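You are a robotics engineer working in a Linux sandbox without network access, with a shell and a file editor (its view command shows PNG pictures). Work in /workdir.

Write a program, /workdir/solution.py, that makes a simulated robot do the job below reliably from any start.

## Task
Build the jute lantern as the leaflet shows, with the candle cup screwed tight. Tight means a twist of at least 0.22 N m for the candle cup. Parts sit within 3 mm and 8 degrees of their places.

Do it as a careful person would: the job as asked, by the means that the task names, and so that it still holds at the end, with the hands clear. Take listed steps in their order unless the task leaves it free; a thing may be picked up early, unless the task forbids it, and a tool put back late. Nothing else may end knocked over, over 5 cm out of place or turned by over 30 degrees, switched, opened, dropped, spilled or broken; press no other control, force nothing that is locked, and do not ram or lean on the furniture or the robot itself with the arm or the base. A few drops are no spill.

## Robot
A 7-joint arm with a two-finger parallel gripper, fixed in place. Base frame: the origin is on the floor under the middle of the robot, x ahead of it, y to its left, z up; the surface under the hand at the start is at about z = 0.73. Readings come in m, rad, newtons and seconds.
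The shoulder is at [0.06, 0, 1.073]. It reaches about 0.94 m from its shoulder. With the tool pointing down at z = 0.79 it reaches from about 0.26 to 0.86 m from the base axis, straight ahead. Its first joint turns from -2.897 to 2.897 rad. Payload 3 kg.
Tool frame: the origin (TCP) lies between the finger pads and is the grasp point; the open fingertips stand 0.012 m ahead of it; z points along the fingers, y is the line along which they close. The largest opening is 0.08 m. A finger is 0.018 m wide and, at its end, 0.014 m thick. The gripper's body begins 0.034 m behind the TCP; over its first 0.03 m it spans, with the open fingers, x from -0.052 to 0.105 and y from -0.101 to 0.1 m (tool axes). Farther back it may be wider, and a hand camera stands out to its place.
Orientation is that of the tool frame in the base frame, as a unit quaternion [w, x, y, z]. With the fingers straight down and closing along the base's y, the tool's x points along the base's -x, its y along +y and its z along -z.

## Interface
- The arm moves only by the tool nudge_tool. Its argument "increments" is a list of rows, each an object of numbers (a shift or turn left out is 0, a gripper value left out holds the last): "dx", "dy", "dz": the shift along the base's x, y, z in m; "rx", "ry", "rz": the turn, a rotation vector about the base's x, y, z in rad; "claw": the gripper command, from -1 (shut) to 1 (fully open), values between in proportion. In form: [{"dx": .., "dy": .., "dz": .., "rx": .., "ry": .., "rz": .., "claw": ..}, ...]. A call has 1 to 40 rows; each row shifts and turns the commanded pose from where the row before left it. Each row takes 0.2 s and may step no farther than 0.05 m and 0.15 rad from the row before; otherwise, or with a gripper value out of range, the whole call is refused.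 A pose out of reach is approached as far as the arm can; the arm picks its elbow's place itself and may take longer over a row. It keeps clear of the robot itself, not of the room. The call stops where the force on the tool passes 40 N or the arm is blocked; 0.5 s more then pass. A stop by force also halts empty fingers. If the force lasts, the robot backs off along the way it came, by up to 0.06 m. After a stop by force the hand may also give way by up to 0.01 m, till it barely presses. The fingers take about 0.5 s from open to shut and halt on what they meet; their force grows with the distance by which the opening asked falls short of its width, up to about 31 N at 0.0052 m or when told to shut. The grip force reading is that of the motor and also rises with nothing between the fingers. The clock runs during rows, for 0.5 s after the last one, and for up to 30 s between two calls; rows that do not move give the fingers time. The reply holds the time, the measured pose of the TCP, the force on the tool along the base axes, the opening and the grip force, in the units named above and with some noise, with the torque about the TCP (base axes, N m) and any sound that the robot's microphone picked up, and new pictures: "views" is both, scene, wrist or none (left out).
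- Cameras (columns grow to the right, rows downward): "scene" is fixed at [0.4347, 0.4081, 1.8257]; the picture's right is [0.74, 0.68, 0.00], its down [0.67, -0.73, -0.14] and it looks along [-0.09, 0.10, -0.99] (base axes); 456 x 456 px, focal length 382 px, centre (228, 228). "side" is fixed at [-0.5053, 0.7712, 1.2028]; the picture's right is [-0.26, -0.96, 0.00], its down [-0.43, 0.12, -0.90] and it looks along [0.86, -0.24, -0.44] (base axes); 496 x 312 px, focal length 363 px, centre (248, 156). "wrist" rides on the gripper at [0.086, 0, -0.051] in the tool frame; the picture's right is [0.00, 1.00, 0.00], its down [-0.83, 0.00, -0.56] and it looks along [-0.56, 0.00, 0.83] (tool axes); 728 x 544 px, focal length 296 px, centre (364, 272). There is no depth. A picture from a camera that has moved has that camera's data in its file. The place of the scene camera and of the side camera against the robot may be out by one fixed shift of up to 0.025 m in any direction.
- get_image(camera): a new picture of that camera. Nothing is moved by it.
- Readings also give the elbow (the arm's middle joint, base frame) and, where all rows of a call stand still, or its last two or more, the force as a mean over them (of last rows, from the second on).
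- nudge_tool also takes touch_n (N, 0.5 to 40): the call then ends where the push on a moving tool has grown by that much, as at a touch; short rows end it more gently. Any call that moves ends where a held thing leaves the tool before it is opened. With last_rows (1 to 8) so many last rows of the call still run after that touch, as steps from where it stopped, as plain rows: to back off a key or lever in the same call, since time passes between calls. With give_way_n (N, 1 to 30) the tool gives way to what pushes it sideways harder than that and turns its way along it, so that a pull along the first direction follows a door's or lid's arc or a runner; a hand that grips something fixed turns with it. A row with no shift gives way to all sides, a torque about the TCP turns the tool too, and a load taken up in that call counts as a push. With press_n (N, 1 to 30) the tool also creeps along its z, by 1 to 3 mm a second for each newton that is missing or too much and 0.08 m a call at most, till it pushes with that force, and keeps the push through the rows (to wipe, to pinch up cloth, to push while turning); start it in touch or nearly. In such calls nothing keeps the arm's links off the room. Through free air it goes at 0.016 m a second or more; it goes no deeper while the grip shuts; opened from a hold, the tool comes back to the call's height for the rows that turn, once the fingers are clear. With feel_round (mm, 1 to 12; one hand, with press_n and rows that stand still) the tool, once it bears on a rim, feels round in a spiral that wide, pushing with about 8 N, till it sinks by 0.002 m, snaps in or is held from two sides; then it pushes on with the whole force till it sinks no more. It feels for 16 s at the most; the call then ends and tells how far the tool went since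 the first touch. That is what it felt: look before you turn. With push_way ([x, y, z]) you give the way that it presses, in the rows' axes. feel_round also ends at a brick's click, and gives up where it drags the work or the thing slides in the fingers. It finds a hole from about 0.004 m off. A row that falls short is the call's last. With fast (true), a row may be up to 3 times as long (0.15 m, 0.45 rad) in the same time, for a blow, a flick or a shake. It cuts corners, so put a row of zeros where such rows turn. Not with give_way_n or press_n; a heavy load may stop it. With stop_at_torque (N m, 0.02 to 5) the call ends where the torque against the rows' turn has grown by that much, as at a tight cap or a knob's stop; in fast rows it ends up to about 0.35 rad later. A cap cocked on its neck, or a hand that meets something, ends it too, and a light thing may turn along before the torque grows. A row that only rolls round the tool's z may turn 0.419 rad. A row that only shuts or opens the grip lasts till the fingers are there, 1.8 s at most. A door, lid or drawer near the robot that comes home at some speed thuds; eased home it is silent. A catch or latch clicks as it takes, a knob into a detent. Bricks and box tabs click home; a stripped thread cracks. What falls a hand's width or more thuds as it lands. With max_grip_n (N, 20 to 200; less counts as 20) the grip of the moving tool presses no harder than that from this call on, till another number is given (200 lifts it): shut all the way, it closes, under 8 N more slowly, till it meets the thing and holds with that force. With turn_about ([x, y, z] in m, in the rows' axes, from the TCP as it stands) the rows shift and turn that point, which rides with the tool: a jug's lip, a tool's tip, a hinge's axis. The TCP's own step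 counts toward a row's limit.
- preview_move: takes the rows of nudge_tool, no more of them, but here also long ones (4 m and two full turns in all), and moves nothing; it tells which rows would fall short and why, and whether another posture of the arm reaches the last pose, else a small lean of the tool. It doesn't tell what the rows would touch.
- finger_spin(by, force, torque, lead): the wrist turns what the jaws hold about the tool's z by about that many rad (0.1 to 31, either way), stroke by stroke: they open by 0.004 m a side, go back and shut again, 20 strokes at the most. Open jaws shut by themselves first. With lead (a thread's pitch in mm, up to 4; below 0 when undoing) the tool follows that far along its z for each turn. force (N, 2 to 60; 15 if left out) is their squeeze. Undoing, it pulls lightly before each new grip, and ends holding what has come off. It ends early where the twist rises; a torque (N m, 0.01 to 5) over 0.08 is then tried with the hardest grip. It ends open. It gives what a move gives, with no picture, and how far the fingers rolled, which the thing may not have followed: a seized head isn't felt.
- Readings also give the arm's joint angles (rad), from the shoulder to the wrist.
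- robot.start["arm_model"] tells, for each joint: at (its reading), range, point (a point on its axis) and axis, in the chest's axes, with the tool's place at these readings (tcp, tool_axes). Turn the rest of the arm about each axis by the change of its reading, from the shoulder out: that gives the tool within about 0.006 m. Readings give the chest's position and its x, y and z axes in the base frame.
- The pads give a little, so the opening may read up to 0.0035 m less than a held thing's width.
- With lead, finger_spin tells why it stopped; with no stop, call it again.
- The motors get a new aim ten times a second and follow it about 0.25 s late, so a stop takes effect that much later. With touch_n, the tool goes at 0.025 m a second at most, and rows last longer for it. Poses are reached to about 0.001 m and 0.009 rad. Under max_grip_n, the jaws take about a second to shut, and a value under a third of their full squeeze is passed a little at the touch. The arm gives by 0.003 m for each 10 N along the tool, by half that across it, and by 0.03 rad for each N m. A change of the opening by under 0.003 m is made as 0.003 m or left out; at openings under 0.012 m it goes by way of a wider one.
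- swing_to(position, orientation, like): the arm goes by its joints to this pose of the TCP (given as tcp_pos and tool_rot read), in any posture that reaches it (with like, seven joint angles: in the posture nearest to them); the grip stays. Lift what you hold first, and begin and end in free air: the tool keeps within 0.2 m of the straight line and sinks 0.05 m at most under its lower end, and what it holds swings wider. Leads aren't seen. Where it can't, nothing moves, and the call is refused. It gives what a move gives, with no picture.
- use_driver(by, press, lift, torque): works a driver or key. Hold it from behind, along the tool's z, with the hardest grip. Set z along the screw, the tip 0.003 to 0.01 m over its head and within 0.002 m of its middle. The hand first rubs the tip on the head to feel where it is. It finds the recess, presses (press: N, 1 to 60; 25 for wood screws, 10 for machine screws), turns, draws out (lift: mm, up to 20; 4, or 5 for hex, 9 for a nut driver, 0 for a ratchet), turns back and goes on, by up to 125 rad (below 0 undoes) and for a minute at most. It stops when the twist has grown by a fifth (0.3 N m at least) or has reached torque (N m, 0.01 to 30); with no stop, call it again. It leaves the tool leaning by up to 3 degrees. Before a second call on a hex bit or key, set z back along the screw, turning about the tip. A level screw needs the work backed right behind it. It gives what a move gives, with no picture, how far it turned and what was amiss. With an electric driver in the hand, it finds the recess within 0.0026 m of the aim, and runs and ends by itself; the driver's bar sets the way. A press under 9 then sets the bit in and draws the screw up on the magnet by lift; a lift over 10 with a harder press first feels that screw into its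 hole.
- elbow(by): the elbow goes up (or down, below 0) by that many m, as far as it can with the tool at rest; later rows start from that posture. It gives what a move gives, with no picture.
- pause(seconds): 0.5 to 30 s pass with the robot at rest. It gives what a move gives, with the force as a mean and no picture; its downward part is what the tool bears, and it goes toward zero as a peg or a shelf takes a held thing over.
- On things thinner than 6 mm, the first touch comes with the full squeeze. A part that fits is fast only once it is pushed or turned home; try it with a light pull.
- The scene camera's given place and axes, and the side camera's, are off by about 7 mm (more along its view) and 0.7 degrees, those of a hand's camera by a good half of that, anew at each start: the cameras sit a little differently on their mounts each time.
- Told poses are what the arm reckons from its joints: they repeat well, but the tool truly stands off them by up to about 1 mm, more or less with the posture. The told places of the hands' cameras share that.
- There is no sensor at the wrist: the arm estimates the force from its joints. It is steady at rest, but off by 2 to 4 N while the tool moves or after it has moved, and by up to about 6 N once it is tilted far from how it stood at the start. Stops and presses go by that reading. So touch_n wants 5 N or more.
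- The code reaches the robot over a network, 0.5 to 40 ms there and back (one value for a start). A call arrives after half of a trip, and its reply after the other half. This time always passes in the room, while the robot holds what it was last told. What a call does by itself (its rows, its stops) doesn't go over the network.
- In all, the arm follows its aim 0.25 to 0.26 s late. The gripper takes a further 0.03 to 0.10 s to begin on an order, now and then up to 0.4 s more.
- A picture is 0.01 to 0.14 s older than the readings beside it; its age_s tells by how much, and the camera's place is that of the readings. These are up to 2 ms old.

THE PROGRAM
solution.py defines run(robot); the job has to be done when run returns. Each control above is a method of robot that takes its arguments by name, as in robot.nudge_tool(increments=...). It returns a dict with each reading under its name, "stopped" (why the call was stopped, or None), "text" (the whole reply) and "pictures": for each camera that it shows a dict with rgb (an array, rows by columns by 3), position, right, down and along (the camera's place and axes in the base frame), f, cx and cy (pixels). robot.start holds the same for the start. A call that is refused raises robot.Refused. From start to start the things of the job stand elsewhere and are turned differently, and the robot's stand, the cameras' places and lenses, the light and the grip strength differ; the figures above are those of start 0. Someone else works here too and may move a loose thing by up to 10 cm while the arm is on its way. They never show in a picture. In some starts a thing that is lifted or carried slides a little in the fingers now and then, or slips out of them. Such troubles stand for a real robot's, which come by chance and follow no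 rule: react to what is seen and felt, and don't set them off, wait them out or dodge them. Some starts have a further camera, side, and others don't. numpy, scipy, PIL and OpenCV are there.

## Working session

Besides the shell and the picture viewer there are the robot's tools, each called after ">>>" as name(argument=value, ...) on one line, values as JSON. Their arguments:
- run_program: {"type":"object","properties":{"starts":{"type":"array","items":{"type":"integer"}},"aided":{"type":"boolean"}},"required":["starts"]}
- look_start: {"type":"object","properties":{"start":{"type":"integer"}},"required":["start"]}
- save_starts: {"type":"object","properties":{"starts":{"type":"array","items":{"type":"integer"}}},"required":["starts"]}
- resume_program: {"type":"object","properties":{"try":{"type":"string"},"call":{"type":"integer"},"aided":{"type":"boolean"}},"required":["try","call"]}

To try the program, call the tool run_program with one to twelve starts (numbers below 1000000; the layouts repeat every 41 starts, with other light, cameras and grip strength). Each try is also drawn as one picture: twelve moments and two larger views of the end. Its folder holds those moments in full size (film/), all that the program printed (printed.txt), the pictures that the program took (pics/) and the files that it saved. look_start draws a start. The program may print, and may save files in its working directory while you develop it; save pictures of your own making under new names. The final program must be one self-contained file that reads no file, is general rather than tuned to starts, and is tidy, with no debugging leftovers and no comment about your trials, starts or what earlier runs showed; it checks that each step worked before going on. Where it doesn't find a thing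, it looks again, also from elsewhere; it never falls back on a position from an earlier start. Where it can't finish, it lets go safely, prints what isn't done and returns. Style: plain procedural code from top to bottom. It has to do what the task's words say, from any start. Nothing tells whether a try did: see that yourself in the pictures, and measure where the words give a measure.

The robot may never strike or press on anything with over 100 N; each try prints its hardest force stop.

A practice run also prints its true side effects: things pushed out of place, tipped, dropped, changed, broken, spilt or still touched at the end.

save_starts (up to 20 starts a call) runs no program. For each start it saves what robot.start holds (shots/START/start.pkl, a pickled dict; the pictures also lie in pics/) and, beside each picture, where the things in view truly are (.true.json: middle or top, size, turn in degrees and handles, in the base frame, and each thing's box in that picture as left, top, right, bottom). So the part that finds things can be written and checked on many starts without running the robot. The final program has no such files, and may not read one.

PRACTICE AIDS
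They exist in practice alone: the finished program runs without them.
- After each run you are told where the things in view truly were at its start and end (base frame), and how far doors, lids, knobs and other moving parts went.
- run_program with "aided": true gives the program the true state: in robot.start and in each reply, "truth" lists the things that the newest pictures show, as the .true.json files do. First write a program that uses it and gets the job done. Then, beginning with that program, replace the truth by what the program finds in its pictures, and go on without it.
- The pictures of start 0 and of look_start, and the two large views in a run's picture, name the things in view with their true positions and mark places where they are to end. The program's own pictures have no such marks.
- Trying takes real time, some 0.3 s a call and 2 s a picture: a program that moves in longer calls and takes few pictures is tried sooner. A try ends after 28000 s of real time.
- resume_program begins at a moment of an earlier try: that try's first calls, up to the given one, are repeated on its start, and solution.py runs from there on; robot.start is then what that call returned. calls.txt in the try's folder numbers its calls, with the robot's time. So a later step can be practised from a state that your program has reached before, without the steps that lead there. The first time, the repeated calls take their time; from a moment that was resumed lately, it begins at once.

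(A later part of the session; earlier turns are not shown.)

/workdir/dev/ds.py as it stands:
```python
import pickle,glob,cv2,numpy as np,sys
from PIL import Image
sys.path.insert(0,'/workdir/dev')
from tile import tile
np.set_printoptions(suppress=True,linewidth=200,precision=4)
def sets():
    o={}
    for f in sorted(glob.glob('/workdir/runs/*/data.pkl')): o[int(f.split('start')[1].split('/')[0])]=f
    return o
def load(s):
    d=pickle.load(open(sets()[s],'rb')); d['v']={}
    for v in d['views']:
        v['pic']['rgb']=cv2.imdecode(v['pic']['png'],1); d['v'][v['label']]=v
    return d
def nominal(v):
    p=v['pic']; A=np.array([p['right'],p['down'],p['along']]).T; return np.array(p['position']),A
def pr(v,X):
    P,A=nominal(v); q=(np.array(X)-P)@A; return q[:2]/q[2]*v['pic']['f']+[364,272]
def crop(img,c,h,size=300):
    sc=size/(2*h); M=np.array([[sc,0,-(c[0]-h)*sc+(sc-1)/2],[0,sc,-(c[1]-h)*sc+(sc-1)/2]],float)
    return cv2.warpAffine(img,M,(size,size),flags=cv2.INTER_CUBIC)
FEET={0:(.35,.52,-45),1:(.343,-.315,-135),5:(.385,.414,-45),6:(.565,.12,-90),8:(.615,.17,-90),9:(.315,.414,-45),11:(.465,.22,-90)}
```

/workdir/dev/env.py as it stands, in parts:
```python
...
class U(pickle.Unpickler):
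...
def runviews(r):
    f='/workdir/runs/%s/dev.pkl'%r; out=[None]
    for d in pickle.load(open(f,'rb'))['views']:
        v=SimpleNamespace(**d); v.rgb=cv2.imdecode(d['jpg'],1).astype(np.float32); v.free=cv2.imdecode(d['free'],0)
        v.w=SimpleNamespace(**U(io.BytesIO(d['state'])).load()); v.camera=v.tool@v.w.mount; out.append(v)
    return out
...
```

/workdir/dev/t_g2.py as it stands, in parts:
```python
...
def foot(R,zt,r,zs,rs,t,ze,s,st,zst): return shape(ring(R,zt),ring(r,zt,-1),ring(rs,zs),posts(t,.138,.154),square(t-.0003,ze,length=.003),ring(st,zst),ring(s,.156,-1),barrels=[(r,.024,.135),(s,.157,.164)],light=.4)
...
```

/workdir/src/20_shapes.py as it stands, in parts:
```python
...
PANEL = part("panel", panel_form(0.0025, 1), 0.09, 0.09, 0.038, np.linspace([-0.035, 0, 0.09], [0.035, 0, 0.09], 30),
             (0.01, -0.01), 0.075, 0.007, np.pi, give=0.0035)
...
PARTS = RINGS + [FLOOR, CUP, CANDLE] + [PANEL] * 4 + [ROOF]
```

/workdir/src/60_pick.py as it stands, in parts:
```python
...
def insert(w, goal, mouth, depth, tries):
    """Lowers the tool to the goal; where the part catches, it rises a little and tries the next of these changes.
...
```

```bash
cd /workdir && cat src/50_survey.py; cat build.sh; cat dev/env.py; cat dev/debug.py
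```

```text
def look_down(w, point, turn_by, height=0.37):
    """A picture from high over the point, with the hand turned by about this much against the arm."""
    poses = []
    for yaw in side_of(point) + turn_by + np.array([0.0, 0.5, -0.5, 1.0]):
        axes = hand(yaw, -0.35)
        poses.append(frame(point * [1, 1, 0] + UP * (TABLE + height) - 0.03 * heading(yaw) - axes @ w.mount[:3, 3], axes))
    pose = next((pose for pose in poses if strain(pose) < 1), poses[0])
    travel(w, lifted_clear(w, pose, 0.08), 0.08)
    return snap(w)


def below(view):
    return view.camera[:3, 3] * [1, 1, 0] + UP * BOARD


def find_foot(w):
    """Looks for the round foot with its orange rod, first in the middle of the scene camera's view."""
    scene = w.robot.start["pictures"]["scene"]
    eye, along = np.array(scene["position"]), np.array(scene["along"])
    middle = eye + along * (TABLE - eye[2]) / along[2]
    for aside, turn_by in ((0, 0.0), (0, 1.6), (0.2, 0.8), (-0.2, 0.8), (0, 2.8)):
        view = look_down(w, middle + aside * heading(side_of(middle) + np.pi / 2), turn_by, 0.42)
        found = []
        for pose in scan(view, FOOT, below(view) + UP * (TABLE - BOARD), 0.3, 12):
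            pose, edges = fit([view], FOOT.form, pose, [0.004, 0.004, 0.005, 0, 0, 0], (4, 3, 2, 2))
            hue = hue_of(view, apply(pose, FOOT.paint))
            rod = hue_of(view, apply(pose, np.linspace(UP * 0.04, UP * 0.13, 20))) - hue
            if np.linalg.norm(rod - [0.14, 0.18]) < 0.13 and np.linalg.norm(hue - [0.17, 0.25]) < 0.25:
                found.append((edges, pose, hue))
        if found:
            _, pose, w.hue = max(found, key=lambda entry: entry[0])
            w.foot = at_height(pose, TABLE)
            return view
    raise Trouble("the lantern's foot is nowhere to be seen")


def find_lantern_again(w):
    """Finds the half-built lantern from above, in case it has been moved."""
    kind, seat = (FLOOR, w.built[len(RINGS)].pose) if len(w.built) > len(RINGS) else (FOOT, np.eye(4))
    known = w.foot @ seat
    for turn_by in (0.8, 2.4):
        view = without(look_down(w, w.foot[:3, 3], turn_by), built(w)[len(RINGS) + 1:])
        pose, edges = max((fit([view], kind.form, guess, [0.003, 0.003, 0.001, 0, 0, 0.05], (2, 1.5, 1))
                           for guess in [known] + scan(view, kind, known[:3, 3], 0.12, 10)), key=lambda entry: entry[1])
        if edges > 0.28:
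            twist = wrap(yaw_of(pose[:3, :3]) - yaw_of(known[:3, :3]), kind.period) if kind.period else 0.0
            w.foot = upright(pose[:3, 3] * [1, 1, 0] + UP * TABLE, yaw_of(w.foot[:3, :3]) + twist)
            return


def get_bearings(w, kind):
    """Finds the foot, the camera's exact seat and the leaflet."""
    views = [find_foot(w)]
    centre, side = w.foot[:3, 3], side_of(w.foot[:3, 3])
    for aside, turn_by in ((0.18, 0.0), (-0.18, 0.6)):
        views.append(look_down(w, centre + aside * heading(side + np.pi / 2), turn_by))
    for turn_by, back, rise in ((-1, 0.05, 0.06), (0, 0, 0.04), (1, 0.05, 0.06), (1.9, 0, 0.04), (2.8, 0.05, 0.06)):
        pose = frame(centre + UP * (STUD + rise) + back * heading(side + turn_by), hand(side + turn_by))
        travel(w, lifted_clear(w, pose, 0.08), 0.08)
        views.append(snap(w))
    points = calibrate(w, views, centre + UP * 0.02)
    w.foot, edges = fit(views[3:], kind.form, w.foot, [0.01, 0.01, 0.0005, 0, 0, 0], (12, 8, 5, 3, 2, 1.5, 1))
    if edges < 0.15:
        raise Trouble("the foot is not where it seemed to be")
    w.foot, _ = fit(views[3:], kind.form, w.foot, [0.003, 0.003, 0.0005, 0, 0, 0], (5, 3, 2, 1.5, 1, 1), [0.002] * 3 + [0.004] * 3)
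    w.mount = np.linalg.inv(views[3].tool) @ views[3].camera
    find_leaflet(w, points)
    w.found = True


def find_leaflet(w, points):
    """Fits the leaflet's slope to the points that stand high behind the foot; it also tells how the table runs."""
    w.depth = heading(side_of(w.foot[:3, 3]))
    points = points[(points[:, 2] > TABLE + 0.04) & (points[:, 2] < TABLE + 0.3) & ((points - w.foot[:3, 3]) @ w.depth > 0.1)]
    best, dice = points[:0], np.random.default_rng(0)
    for _ in range(400 * (len(points) > 30)):
        a, b, c = dice.choice(points, 3)
        normal = unit(np.cross(b - a, c - a))
        flat = points[np.abs((points - a) @ normal) < 0.004]
        if 0.25 < abs(normal[2]) < 0.8 and len(flat) > len(best):
            best = flat
    if len(best) > 25:
        normal = np.linalg.svd(best - best.mean(0), full_matrices=False)[2][2]
        w.depth = unit(-normal * [1, 1, 0] * np.sign(normal[2]))
        along = np.cross(UP, w.depth)
        rise = np.cross(along, normal) / np.cross(along, normal)[2]
        low, high = np.percentile((best - best.mean(0)) @ along, [1, 99])
        w.leaflet = np.array([best.mean(0) + along * u + rise * (z - best[:, 2].mean())
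                              for u in np.arange(low - 0.07, high + 0.07, 0.012) for z in np.arange(TABLE, 1.0, 0.01)])


SURE = 0.33


def judge(w, views, kind, pose):
    """Fits a part to all the pictures that show it, and scores the find."""
    rim = apply(pose, kind.form.edges[::4, 0])
    views = [view for view in views if np.hypot(*(below(view) - pose[:3, 3])[:2]) < 0.3
             and in_sight(view, project(view, rim)).mean() > 0.8]
    if not views:
        return thing(kind, pose, 0.0)
    score, pose = rate(w, views, kind, pose)
    return thing(kind, pose, score * 0.7 ** (len(views) < 2) * (pose[2, 3] > TABLE - 0.004))


def trust(w, item):
    """A find's score, lowered for each time that a closer look has not borne it out."""
    return item.score * 0.4 ** sum(other.kind is item.kind and overlap(item, other) for other in w.mistaken)


def overlap(first, second):
    """Whether two things would have to stand in each other's place."""
    spots = [apply(item.pose, item.kind.paint[::3] if item.kind is PANEL else [[0, 0, 0]]) for item in (first, second)]
    room = sum(0.008 if item.kind is PANEL else item.kind.radius for item in (first, second))
    return np.linalg.norm(spots[0][:, None, :2] - spots[1][:, :2], axis=2).min() < room - 0.004


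def askew(view, kind, pose, rises):
    """Poses that look much like this one in the picture: leaning to all sides, and higher or lower."""
    top = apply(pose, UP * kind.face)
    sight = view.camera[:3, 3] - top
    leans = [np.zeros(3)] + [0.2 * heading(k * np.pi / 3) for k in range(6)]
    return [frame(top + sight * rise / sight[2], pose[:3, :3] @ turn(lean)) @ frame(-UP * kind.face)
            for rise in rises for lean in leans]


def is_built(w, kind, pose):
    """Whether a find is only a part that is on the lantern already."""
    top = apply(pose, UP * kind.face)
    return any(item.kind is kind and np.linalg.norm(apply(item.pose, UP * kind.face) - top) < 0.025 for item in built(w))


def rummage(w, views, kind, least, places=None):
    """A slow search for a part that may lean or rest on something, on the boards or near the given places.

    Gives a list that holds the likeliest find, if that has the least score.
    """
    leads = [(score, view, pose) for view in views for place in places or [below(view)]
             for score, pose in spot(w, view, kind, place, 0.05 if places else 0.25, 20) if not is_built(w, kind, pose)]
    found = [judge(w, views, kind, guess) for _, view, pose in sorted(leads, key=lambda lead: -lead[0])[:8]
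             for guess in askew(view, kind, pose, (-0.008, 0, 0.008, 0.016))]
    found = [item for item in found if item.score > least and not is_built(w, kind, item.pose)]
    return sorted(found, key=lambda item: -trust(w, item))[:1]


def but_for(views, items):
    """The views with those of the finds masked out that are sure."""
    return [without(view, [item for item in items if item.score > SURE]) for view in views]


def sort_out(w, views):
    """The loose parts that these pictures show. The plainest kinds come first and are masked for the others."""
    items = []
    for kind in (FLOOR, ROOF, CUP, RED, YELLOW, CANDLE, WHITE, BROWN, PANEL, DISC):
        if kind is PANEL and PARTS[len(w.built)] is PANEL:
            items += [thing(FALLEN, item.pose, trust(w, item)) for item in rummage(w, but_for(views, items), FALLEN, 0.45)]
        count = sum(other is kind for other in PARTS[len(w.built):])
        bare = [without(view, items) for view in views if count]
        poses = [pose for view in bare for score, pose in spot(w, view, kind, below(view), 0.25, 7 + 3 * count)
                 if score > 0.15]
        for item in sorted((judge(w, bare, kind, pose) for pose in poses), key=lambda item: -trust(w, item)):
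            free = not any(overlap(item, other) for other in [thing(FOOT, w.foot)] + items)
            if count and free and item.score > 0.15 and item.pose[2, 3] < BOARD + 0.012:
                items.append(thing(kind, item.pose, trust(w, item)))
                count -= 1
    return items


def survey(w, wanted):
    """Gives a loose part of this kind. Until it is sure of one, it looks over both boards, then farther round."""
    def sure():
        return [item for kind in kinds for item in w.loose if item.kind is kind and item.score > SURE]

    kinds, along, views = [wanted] + [FALLEN] * (wanted is PANEL), np.cross(UP, w.depth), []
    for stops in (((-0.38, 0, 0.8), (-0.25, 0, 2.4), (0.25, 0, 0.8), (0.38, 0, 2.4)),
                  ((0.3, 0.08, 2.9), (0.3, -0.1, 0), (0, -0.1, 1.6), (-0.3, -0.1, 0), (-0.3, 0.08, 2.9)),
                  ((-0.55, 0, 1.6), (0, 0.08, 2.9), (0.55, 0, 1.6))):
        if not sure():
            for aside, back, turn_by in stops:
                view = look_down(w, w.foot[:3, 3] + aside * along + back * w.depth, turn_by)
                views.append(without(view, built(w)))
            w.loose = sort_out(w, views)
    if sure():
        return sure()[0]
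    w.loose = [item for item in w.loose if all(item.kind is not kind for kind in kinds)]
    found = [item for kind in kinds for item in rummage(w, but_for(views, w.loose), kind, 0.15)]
    if not found:
        raise Trouble(f"no {wanted.name} is to be seen")
    return max(found, key=lambda item: trust(w, item))
#!/bin/bash
# build.sh            dev build
# build.sh final      clean build
# build.sh RUN CALL [experiment.py]   dev build that resumes
cd /workdir
if [ "$1" = final ]; then cat src/*.py > solution.py; exit; fi
cat src/*.py dev/debug.py > solution.py
if [ -n "$2" ]; then python - "$1" "$2" >> solution.py <<'P'
import pickle,sys,base64,zlib
d=pickle.load(open(sys.argv[1]+'/dev.pkl','rb')); c=int(sys.argv[2])
s=d['states'].get(c) or [v for v in d['views'] if v['call']==c][0]['state']
print('RESUME=(%d,%r)'%(c,base64.b64encode(zlib.compress(s)).decode()))
P
fi
if [ -n "$3" ]; then cat $3 >> solution.py; fi
import glob,sys
sys.path.insert(0,'/workdir/dev')
from ds import *
for _f in sorted(glob.glob('/workdir/src/*.py')): exec(compile(open(_f).read(),_f,'exec'))
NOM=frame([0.0861,0,-0.0525],np.array([[0,1,0],[-0.8269,0,-0.5624],[-0.5624,0,0.8269]]).T)
_u,_,_vt=np.linalg.svd(NOM[:3,:3]); NOM[:3,:3]=_u@_vt
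def mk(v,mount=NOM): return make_view(SimpleNamespace(tool=v['tool'],width=v['width'],mount=mount,told_mount=NOM),v['pic'])
import os
MOUNTS=pickle.load(open('/workdir/dev/mounts.pkl','rb')) if os.path.exists('/workdir/dev/mounts.pkl') else {}
def kind(t):
    n=t['name']
    if 'drum' in n: return {58:'brown',52:'red',46:'yellow',40:'white'}[round(t['size'][0]*1000)] if round(t['size'][0]*1000) in(58,52,46,40) else 'drum?'
    for k in('disc','floor','cup','candle','panel','roof'):
        if k in n: return k
def partviews(kinds,starts=None):
    for s in starts or sorted(sets()):
        d=load(s)
        for k,t in enumerate(d['parts']):
            if kind(t) in kinds:
                V=[mk(d['v']['part%s%d'%(a,k)],MOUNTS[s]) for a in 'AB']
                if np.linalg.norm(V[1].tool[:2,3]-t['centre'][:2])<.005: yield s,t,V

def overlay(view,form,pose,size=400,h=None,c=None,show=True):
    pts,px,n,dark=outline(view,form,pose)
    if not len(px): return np.zeros((size,size,3),np.uint8)
    if c is None: c=(px.min(0)+px.max(0))/2
    if h is None: h=(px.max(0)-px.min(0)).max()/2*1.15+6
    img=view.rgb.copy(); img[view.free==0]*=0.75
    im=crop(np.clip(img*min(2.0,150/max(40,crop(img,c,h,20).mean())),0,255).astype(np.uint8),c,h,size); sc=size/(2*h)
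    off,cl=nearest_edges(view,form,px,n,dark,1)
    for p,o,k in zip(px,off,cl):
        q=(p-c+h)*sc+(sc-1)/2
        if show: cv2.circle(im,tuple((q*16).astype(int).tolist()),14,(0,255,0) if k>.3 and abs(o)<.7 else (255,0,0) if k>.3 else (0,100,255),-1,cv2.LINE_AA,4)
    return im

import io
KINDS = {k.name: k for k in (FOOT, BROWN, RED, YELLOW, WHITE, DISC, FLOOR, CUP, CANDLE, PANEL, ROOF, PEG, FALLEN, LAID)}
class U(pickle.Unpickler):
    def persistent_load(s, n): return KINDS[n]
def runviews(r):
    f='/workdir/runs/%s/dev.pkl'%r; out=[None]
    for d in pickle.load(open(f,'rb'))['views']:
        v=SimpleNamespace(**d); v.rgb=cv2.imdecode(d['jpg'],1).astype(np.float32); v.free=cv2.imdecode(d['free'],0)
        v.w=SimpleNamespace(**U(io.BytesIO(d['state'])).load()); v.camera=v.tool@v.w.mount; out.append(v)
    return out
def u8(a): return a.clip(0,255).astype(np.uint8)
def mm(v): return np.round(np.array(v) * 1000, 1).tolist()


# ================================================================ development hooks
import pickle, base64, time, zlib, traceback
np.set_printoptions(suppress=True, linewidth=200, precision=4)
D = SimpleNamespace(calls=0, torques=[], views=[], log=open('log.txt', 'w'), truth={}, fits=[], t0=time.time())
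KINDS = {k.name: k for k in (FOOT, BROWN, RED, YELLOW, WHITE, DISC, FLOOR, CUP, CANDLE, PANEL, ROOF, PEG, FALLEN, LAID)}
def mm(v): return np.round(np.array(v) * 1000, 1).tolist()
def log(*a):
    print(f'[{D.calls} v{len(D.views)}]', *a, file=D.log); D.log.flush()
class P(pickle.Pickler):
    def persistent_id(s, o):
        if isinstance(o, SimpleNamespace) and hasattr(o, 'paint') and KINDS.get(o.name) is o: return o.name
class U(pickle.Unpickler):
    def persistent_load(s, n): return KINDS[n]
def dumps(o):
    import io; b = io.BytesIO(); P(b).dump(o); return b.getvalue()
def loads(b):
    import io; return U(io.BytesIO(b)).load()
def state(w): return dumps({k: v for k, v in vars(w).items() if k not in ('robot', 'reply')})
class Counting:
    def __init__(s, r): s.r = r; s.start = r.start; s.Refused = r.Refused
    def __getattr__(s, n):
        f = getattr(s.r, n)
        def g(**k):
            D.calls += 1; r = f(**k)
            if 'ft_torque' in r: D.torques.append(r['ft_torque'][2])
            if r.get('heard'): log('HEARD', r['heard'])
            if n != 'nudge_tool' and 'tcp_pos' in r: log(n, k if n != 'swing_to' else '', r['stopped'], r['tcp_pos'], r.get('fingers rolled'), np.round(r['joint angles'], 2))
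            elif r['stopped'] and 'stop_at_torque' not in k: log('  stop', r['stopped'][:60] if 'changed by' not in r['stopped'] else '', r['tcp_pos'], r['force'], r['grip_width'])
            if r.get('truth') and r.get('pictures'): D.truth = r['truth']['things'] if isinstance(r['truth'], dict) else r['truth']
            return r
        return g
_snap = snap
def snap(w):
    v = _snap(w)
    D.views.append(dict(jpg=cv2.imencode('.png', v.rgb.astype(np.uint8))[1], tool=v.tool, camera=v.camera, f=v.f, centre=v.centre,
                        free=cv2.imencode('.png', v.free)[1], width=w.width, by=traceback.extract_stack()[-2].name, state=state(w), truth=D.truth, call=D.calls))
    return v
_fit = fit
def fit(*a, **k):
    r = _fit(*a, **k); D.fits.append(r); return r
_like = likeness
def likeness(*a):
    D.like = _like(*a); return D.like
def near(name, p):
    T = [t for t in D.truth if name.split()[-1] in t['name']]
    if not T: return None
    t = min(T, key=lambda t: np.linalg.norm(np.array(t['centre']) - p))
    return t
def err(kind, pose):
    c = apply(pose, UP * kind.height / 2); t = near(kind.name, c)
    if not t: return ''
    return 'err %s yaw %.1f' % (mm(c - t['centre']), np.degrees(wrap(yaw_of(pose[:3, :3]) - np.radians(t['yaw']), kind.period or 1e-9)))
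def hook(name, after=None, before=None):
    f = globals()[name]
    def g(w, *a, **k):
        b = before(w, *a) if before else None
        try: r = f(w, *a, **k)
        except Trouble as e:
            log('TROUBLE in', name, e, 'last fit', round(D.fits[-1][1], 2) if D.fits else ''); raise
        if after and after(w, r, b, *a): log(name, after(w, r, b, *a))
        return r
    globals()[name] = g
E_ = lambda n=1: 'e=%.2f' % max(f[1] for f in D.fits[-n:])
hook('get_bearings', lambda w, r, b, k: f"{E_()} foot {mm(w.foot[:3,3])} mount {mm((np.linalg.inv(w.told_mount)@w.mount)[:3,3])} depth {np.degrees(bearing(w.depth)):.1f} leaflet {len(w.leaflet)}")
hook('survey', lambda w, r, b, k: '' if b == D.calls else ' '.join(f"{i.kind.name.split()[0] if 'drum' in i.kind.name else i.kind.name.split()[-1]}{np.round(i.pose[:2,3]*1000).astype(int).tolist()}".replace(' ','')+'%d'%(100*i.score) for i in w.loose), lambda w, k: D.calls)
hook('examine', lambda w, r, b, i: f"{i.kind.name} e={i.score:.2f} at {mm(i.pose[:3,3])} lean {np.degrees(np.linalg.norm(lean_of(i.pose[:3,2]))):.1f} {'SIDE ' * i.on_its_side}{err(i.kind,i.pose)} pitch {np.degrees(np.arccos(min(1,-r[0][2,2]))):.0f} open {r[1]:.3f} wrist {wrist_angle(w.tool):.1f} room {mm(clearance(i.pose@r[0],r[1],obstacles(w,i.pose[:3,3],but=i)))}")
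hook('take', lambda w, r, b, k: f"{E_()} bias {mm(w.held.bias[:3,3])} width {mm(w.width)} f {w.reply['finger_force']} inhand {mm(w.held.pose[:3,3])} j {np.round(w.reply['joint angles'],1)}")
def _cg(w, r, b, v):
    best = max(D.fits[b[1]:], key=lambda e: e[1]); s = np.linalg.inv(v.tool) @ best[0] @ w.held.bias; k = w.held.kind
    return f"e={best[1]:.2f} n={len(D.fits)-b[1]} slide {mm(apply(s,UP*k.face)-apply(b[0],UP*k.face))} twist {np.degrees(turn_of(s[:3,:3]@b[0][:3,:3].T)).round(1)} {err(k,v.tool@w.held.pose)}"
hook('check_grip', _cg, lambda w, v: (w.held.pose.copy(), len(D.fits)))
hook('locate', lambda w, r, b, v: '' if D.views[-1]['by'] == 'wring_cup' and D.views[-2]['by'] == 'wring_cup' else f"{E_(5 if len(w.built) > 7 else 1)} top {mm(apply(w.foot,UP*TENON))} moved {mm(apply(w.foot,UP*TENON)-apply(b,UP*TENON))} yaw {np.degrees(yaw_of(w.foot[:3,:3])):.1f} lean {np.degrees(lean_of(w.foot[:3,2])[:2]).round(2)}", lambda w, v: w.foot.copy())
hook('measure_tenon', lambda w, r, b: f"yaw {np.degrees(yaw_of(w.foot[:3,:3])):.1f} true {(near('foot',w.foot[:3,3]) or {}).get('yaw')}")
hook('insert', lambda w, r, b, g, *a: f"calls {D.calls-b} off {mm(w.tool[:3,3]-g[:3,3])} F {w.reply['force']}", lambda w, *a: D.calls)
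hook('is_seated', lambda w, r, b, k, s, *a: f"{r} {k.name} views {len(D.views)-b} like {D.like:.2f} {E_()} off {mm(apply(D.fits[-1][0],UP*k.face)-apply(w.foot@s,UP*k.face))} {err(k,w.foot@s)} t={w.reply['t']:.0f} real={time.time()-D.t0:.0f}", lambda w, *a: len(D.views))
hook('wring_cup', lambda w, r, b, s: f"{r} turned {np.degrees(b[0]-yaw_of(w.foot[:3,:3])):.1f} T {np.round(D.torques[b[1]:][-12:-1],2).tolist()} {[(t['name'][-4:],t['yaw']) for t in D.truth if t['name'][-4:] in (' cup','loor','foot')]} j {np.round(w.reply['joint angles'],1)}", lambda w, s: (s, len(D.torques)))
hook('find_lantern_again', lambda w, r, b: f'{mm(w.foot[:3,3])}')
hook('set_down', lambda w, r, b, *a: f"{mm(r[:3,3])} F {w.reply['force']} j {np.round(w.reply['joint angles'],1)}")
hook('rummage', lambda w, r, b, v, k, *a: f"{k.name} " + ' '.join('%.2f@%s lean %.0f' % (i.score, mm(i.pose[:3,3]), np.degrees(np.linalg.norm(lean_of(i.pose[:3,2])))) for i in sorted(r, key=lambda i: -i.score)[:1]) + ' .')
STATES = {}
def _step(f):
    def g(w, kind):
        STATES[D.calls] = state(w); log('=====', w.found + len(w.built) + w.tight, kind.name); return f(w, kind)
    return g
STEPS = [(v, k, _step(globals()[f.__name__])) for v, k, f in STEPS]
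_run = run
def run(robot):
    robot = Counting(robot)
    try:
        if 'RESUME' in globals():
            D.calls = RESUME[0]; w = SimpleNamespace(**loads(zlib.decompress(base64.b64decode(RESUME[1]))), robot=robot); w.found = True; w.tight = getattr(w, 'tight', getattr(w, 'done', 0) > 10); [setattr(i, 'on_its_side', False) for i in w.loose + w.taken]; take_reply(w, robot.start); w.taken = getattr(w, 'taken', []); w.spun = getattr(w, 'spun', 0.0)
            globals().get('experiment', build)(w)
        else: _run(robot)
    except Exception: print(traceback.format_exc()[-100:]); log(traceback.format_exc()[-100:] if 'Trouble' in traceback.format_exc()[-150:] else traceback.format_exc()[-900:])
    finally: pickle.dump(dict(views=D.views, states=STATES), open('dev.pkl', 'wb'))
hook('grip', lambda w, r, b, o: f"to {mm(o)} width {mm(r)} f {w.reply['finger_force']} F {w.reply['force']}" if o < 0.002 and (r > 0.06 or r < 0.002) else '')
hook('stuck_on_lantern', lambda w, r, b, *a: f'{len(r)} .')
hook('follow', lambda w, r, b, p, *a: f"SHORT {mm(w.tool[:3,3]-p[-1][:3,3])} at {mm(w.tool[:3,3])} j {np.round(w.reply['joint angles'],2)} " if not w.reply['stopped'] and (r or np.linalg.norm(w.tool[:3,3]-p[-1][:3,3]) > 0.004) else '')
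hook('check_panels', lambda w, r, b: f'views {len(D.views) - b} {[round(f[1], 2) for f in D.fits[-4:]]}', lambda w: len(D.views))
```

```bash
cd /workdir && cp -r src src_old6 && python - <<'E'
s=open('dev/env.py').read()
s=s.replace('''def runviews(r):
    f='/workdir/runs/%s/dev.pkl'%r; out=[None]
    for d in pickle.load(open(f,'rb'))['views']:
        v=SimpleNamespace(**d); v.rgb=cv2.imdecode(d['jpg'],1).astype(np.float32); v.free=cv2.imdecode(d['free'],0)
        v.w=SimpleNamespace(**U(io.BytesIO(d['state'])).load()); v.camera=v.tool@v.w.mount; out.append(v)
    return out
''','''class runviews:
    def __init__(s,r): s.raw=[None]+pickle.load(open('/workdir/runs/%s/dev.pkl'%r,'rb'))['views']
    def __len__(s): return len(s.raw)
    def by(s,*names): return [i for i,d in enumerate(s.raw) if d and d['by'] in names]
    def w(s,i): return SimpleNamespace(**U(io.BytesIO(s.raw[i]['state'])).load())
    def __getitem__(s,i):
        d=s.raw[i]; v=SimpleNamespace(**d); v.rgb=cv2.imdecode(d['jpg'],1).astype(np.float32); v.free=cv2.imdecode(d['free'],0)
        v.w=s.w(i); v.camera=v.tool@v.w.mount; return v
''')
open('dev/env.py','w').write(s)
E
ls runs | tail -40; cat dev/x.py; cat dev/inject.py; free -m
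```

```text
043_start58
043_start60
044_start60
045_start60
046_start60
047_start60
048_start60
049_start47
050_start47
051_start52
052_start52
053_start60
054_start42
054_start44
054_start49
054_start53
054_start56
054_start58
055_start49
056_start43
056_start45
056_start46
056_start48
056_start50
056_start51
056_start55
056_start57
057_start56
058_start46
059_start12
059_start15
059_start5
059_start8
060_start15
060_start5
060_start8
061_start0
061_start1
061_start3
061_start8

# ---- practice only: lets the held part go at a chosen row of the carry
D.drop = None
_getattr = Counting.__getattr__
def _inj(s, n):
    g = _getattr(s, n)
    if n != 'nudge_tool': return g
    def h(**k):
        if D.drop is not None and getattr(D, 'w', None) and D.w.held:
            rows = k['increments']
            if D.drop < len(rows):
                rows = [dict(r) for r in rows[:D.drop + 3]]; rows[D.drop]['claw'] = claw(min(0.08, D.w.held.width + 0.012)); k['increments'] = rows + [{}] * 2
                log('INJECT', D.w.held.kind.name, 'row', D.drop, mm(D.w.tool[:3, 3])); D.drop = None; D.w.held.width = 1.0
            else: D.drop -= len(rows)
        return g(**k)
    return h
Counting.__getattr__ = _inj
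def brief(t): return t and f"{t['name'][-6:]} {t['centre']} yaw {t['yaw']} tilt {t['tilt']} z {t['foot_top_z']}"
_build = build
def one_step(w):
    global STEPS
    S = STEPS; STEPS = S[:len(S) - len(steps_left(w)) + 1]; _build(w); STEPS = S
def shortcut(w):
    """bearings, floor, cup, candle without the drums"""
    global shows
    D.w = w
    one_step(w); h = BASE
    for k in RINGS: w.built.append(thing(k, upright(UP * h))); h += k.height
    _s = shows; shows = lambda w, v, k, p: k is WHITE or _s(w, v, k, p)
    for _ in range(4): one_step(w)
_insert = insert
def insert(w, goal, *a):
    if w.held.kind is LAID:
        pose = w.tool @ w.held.pose; t = near('panel', pose[:3, 3]); v = D.views[-1]; pose = v['tool'] @ w.held.pose
        log('BEFORE', 'centre err', mm((np.array(t['centre']) - apply(pose, UP * .0035)) @ pose[:3, :3]), 'tilt', t['tilt'], 'psi %.0f' % np.degrees(wrist_angle(goal) + .8), 'bend %.2f' % wrist_bend(goal), np.round(w.reply['joint angles'], 2))
    _insert(w, goal, *a)
def build(w):
    shortcut(w)
    for k in range(5):
        if k == 1: one_step(w); one_step(w)
        try:
            log('CYCLE', k)
            if k > 1:
                seat = w.built.pop().pose; it = thing(PANEL, w.foot @ seat)
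            else: it = survey(w, PANEL)
            take(w, it)
            if k > 1: go(w, shifted(w.tool, UP * 0.08), step=0.01)
            P = turns(homes(w, FLOOR)[0][:3, 3], 24)
            pose = set_down(w, [pose @ frame([0, -0.045, 0], turn([-0.45, 0, 0])) for pose in P])
            w.loose.insert(0, thing(FALLEN, pose @ np.linalg.inv(frame([0, -0.045, 0], turn([-0.45, 0, 0]))) @ upright([0, 0, 0], np.pi / 2)))
            if k == 0: rest = w.loose[1:]; w.fixed += rest; w.loose = w.loose[:1]
        except Trouble as e:
            log('SETBACK', e); recover(w, PANEL)
        one_step(w)
        if k == 0: w.fixed = [i for i in w.fixed if i.kind is PEG]; w.loose += rest
    _build(w)

# ---- practice only: lets the held part go at a chosen row of the carry
D.drop = None
_getattr = Counting.__getattr__
def _inj(s, n):
    g = _getattr(s, n)
    if n != 'nudge_tool': return g
    def h(**k):
        if D.drop is not None and getattr(D, 'w', None) and D.w.held:
            rows = k['increments']
            if D.drop < len(rows):
                rows = [dict(r) for r in rows[:D.drop + 3]]; rows[D.drop]['claw'] = claw(min(0.08, D.w.held.width + 0.012)); k['increments'] = rows + [{}] * 2
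                log('INJECT', D.w.held.kind.name, 'row', D.drop, mm(D.w.tool[:3, 3])); D.drop = None; D.w.held.width = 1.0
            else: D.drop -= len(rows)
        return g(**k)
    return h
Counting.__getattr__ = _inj
def brief(t): return t and f"{t['name'][-6:]} {t['centre']} yaw {t['yaw']} tilt {t['tilt']} z {t['foot_top_z']}"
_build = build
def one_step(w):
    global STEPS
    S = STEPS; STEPS = S[:len(S) - len(steps_left(w)) + 1]; _build(w); STEPS = S
def shortcut(w):
    """bearings, floor, cup, candle without the drums"""
    global shows
    D.w = w
    one_step(w); h = BASE
    for k in RINGS: w.built.append(thing(k, upright(UP * h))); h += k.height
    _s = shows; shows = lambda w, v, k, p: k is WHITE or _s(w, v, k, p)
    for _ in range(4): one_step(w)
               total        used        free      shared  buff/cache   available
Mem:            3984         316        2219          13        1673        3668
Swap:              0           0           0
```

```bash
cd /workdir && cat > dev/t_seat.py <<'E'
import sys; sys.path.insert(0,'dev')
from env import *
out=[]
for r in sorted(os.listdir('runs')):
    if r[:3] not in ('054','056','057','058','059','060','061') or not os.path.exists(f'runs/{r}/dev.pkl'): continue
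    V=runviews(r)
    for i in V.by('look_at','look_down'):
        w=V.w(i); d=V.raw[i]
        if len(w.built)>=15: continue
        seats=[]
        if d['by']=='look_at' and w.aim is not None and PARTS[len(w.built)] is PANEL: seats=[w.aim]
        elif d['by']=='look_down' and len(w.built)==14 and np.hypot(*((d['tool']@w.mount)[:2,3]-w.foot[:2,3]))<.05: seats=[b.pose for b in w.built if b.kind is PANEL]
        for s in seats:
            out.append(dict(run=r,i=i,seat=s,raw=d))
    del V
pickle.dump(out,open('dev/seatviews.pkl','wb')); print(len(out))
E
python dev/t_seat.py; ls -la dev/seatviews.pkl
```

```text
137
-rw-r--r-- 1 agent agent 79736538 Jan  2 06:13 dev/seatviews.pkl
```

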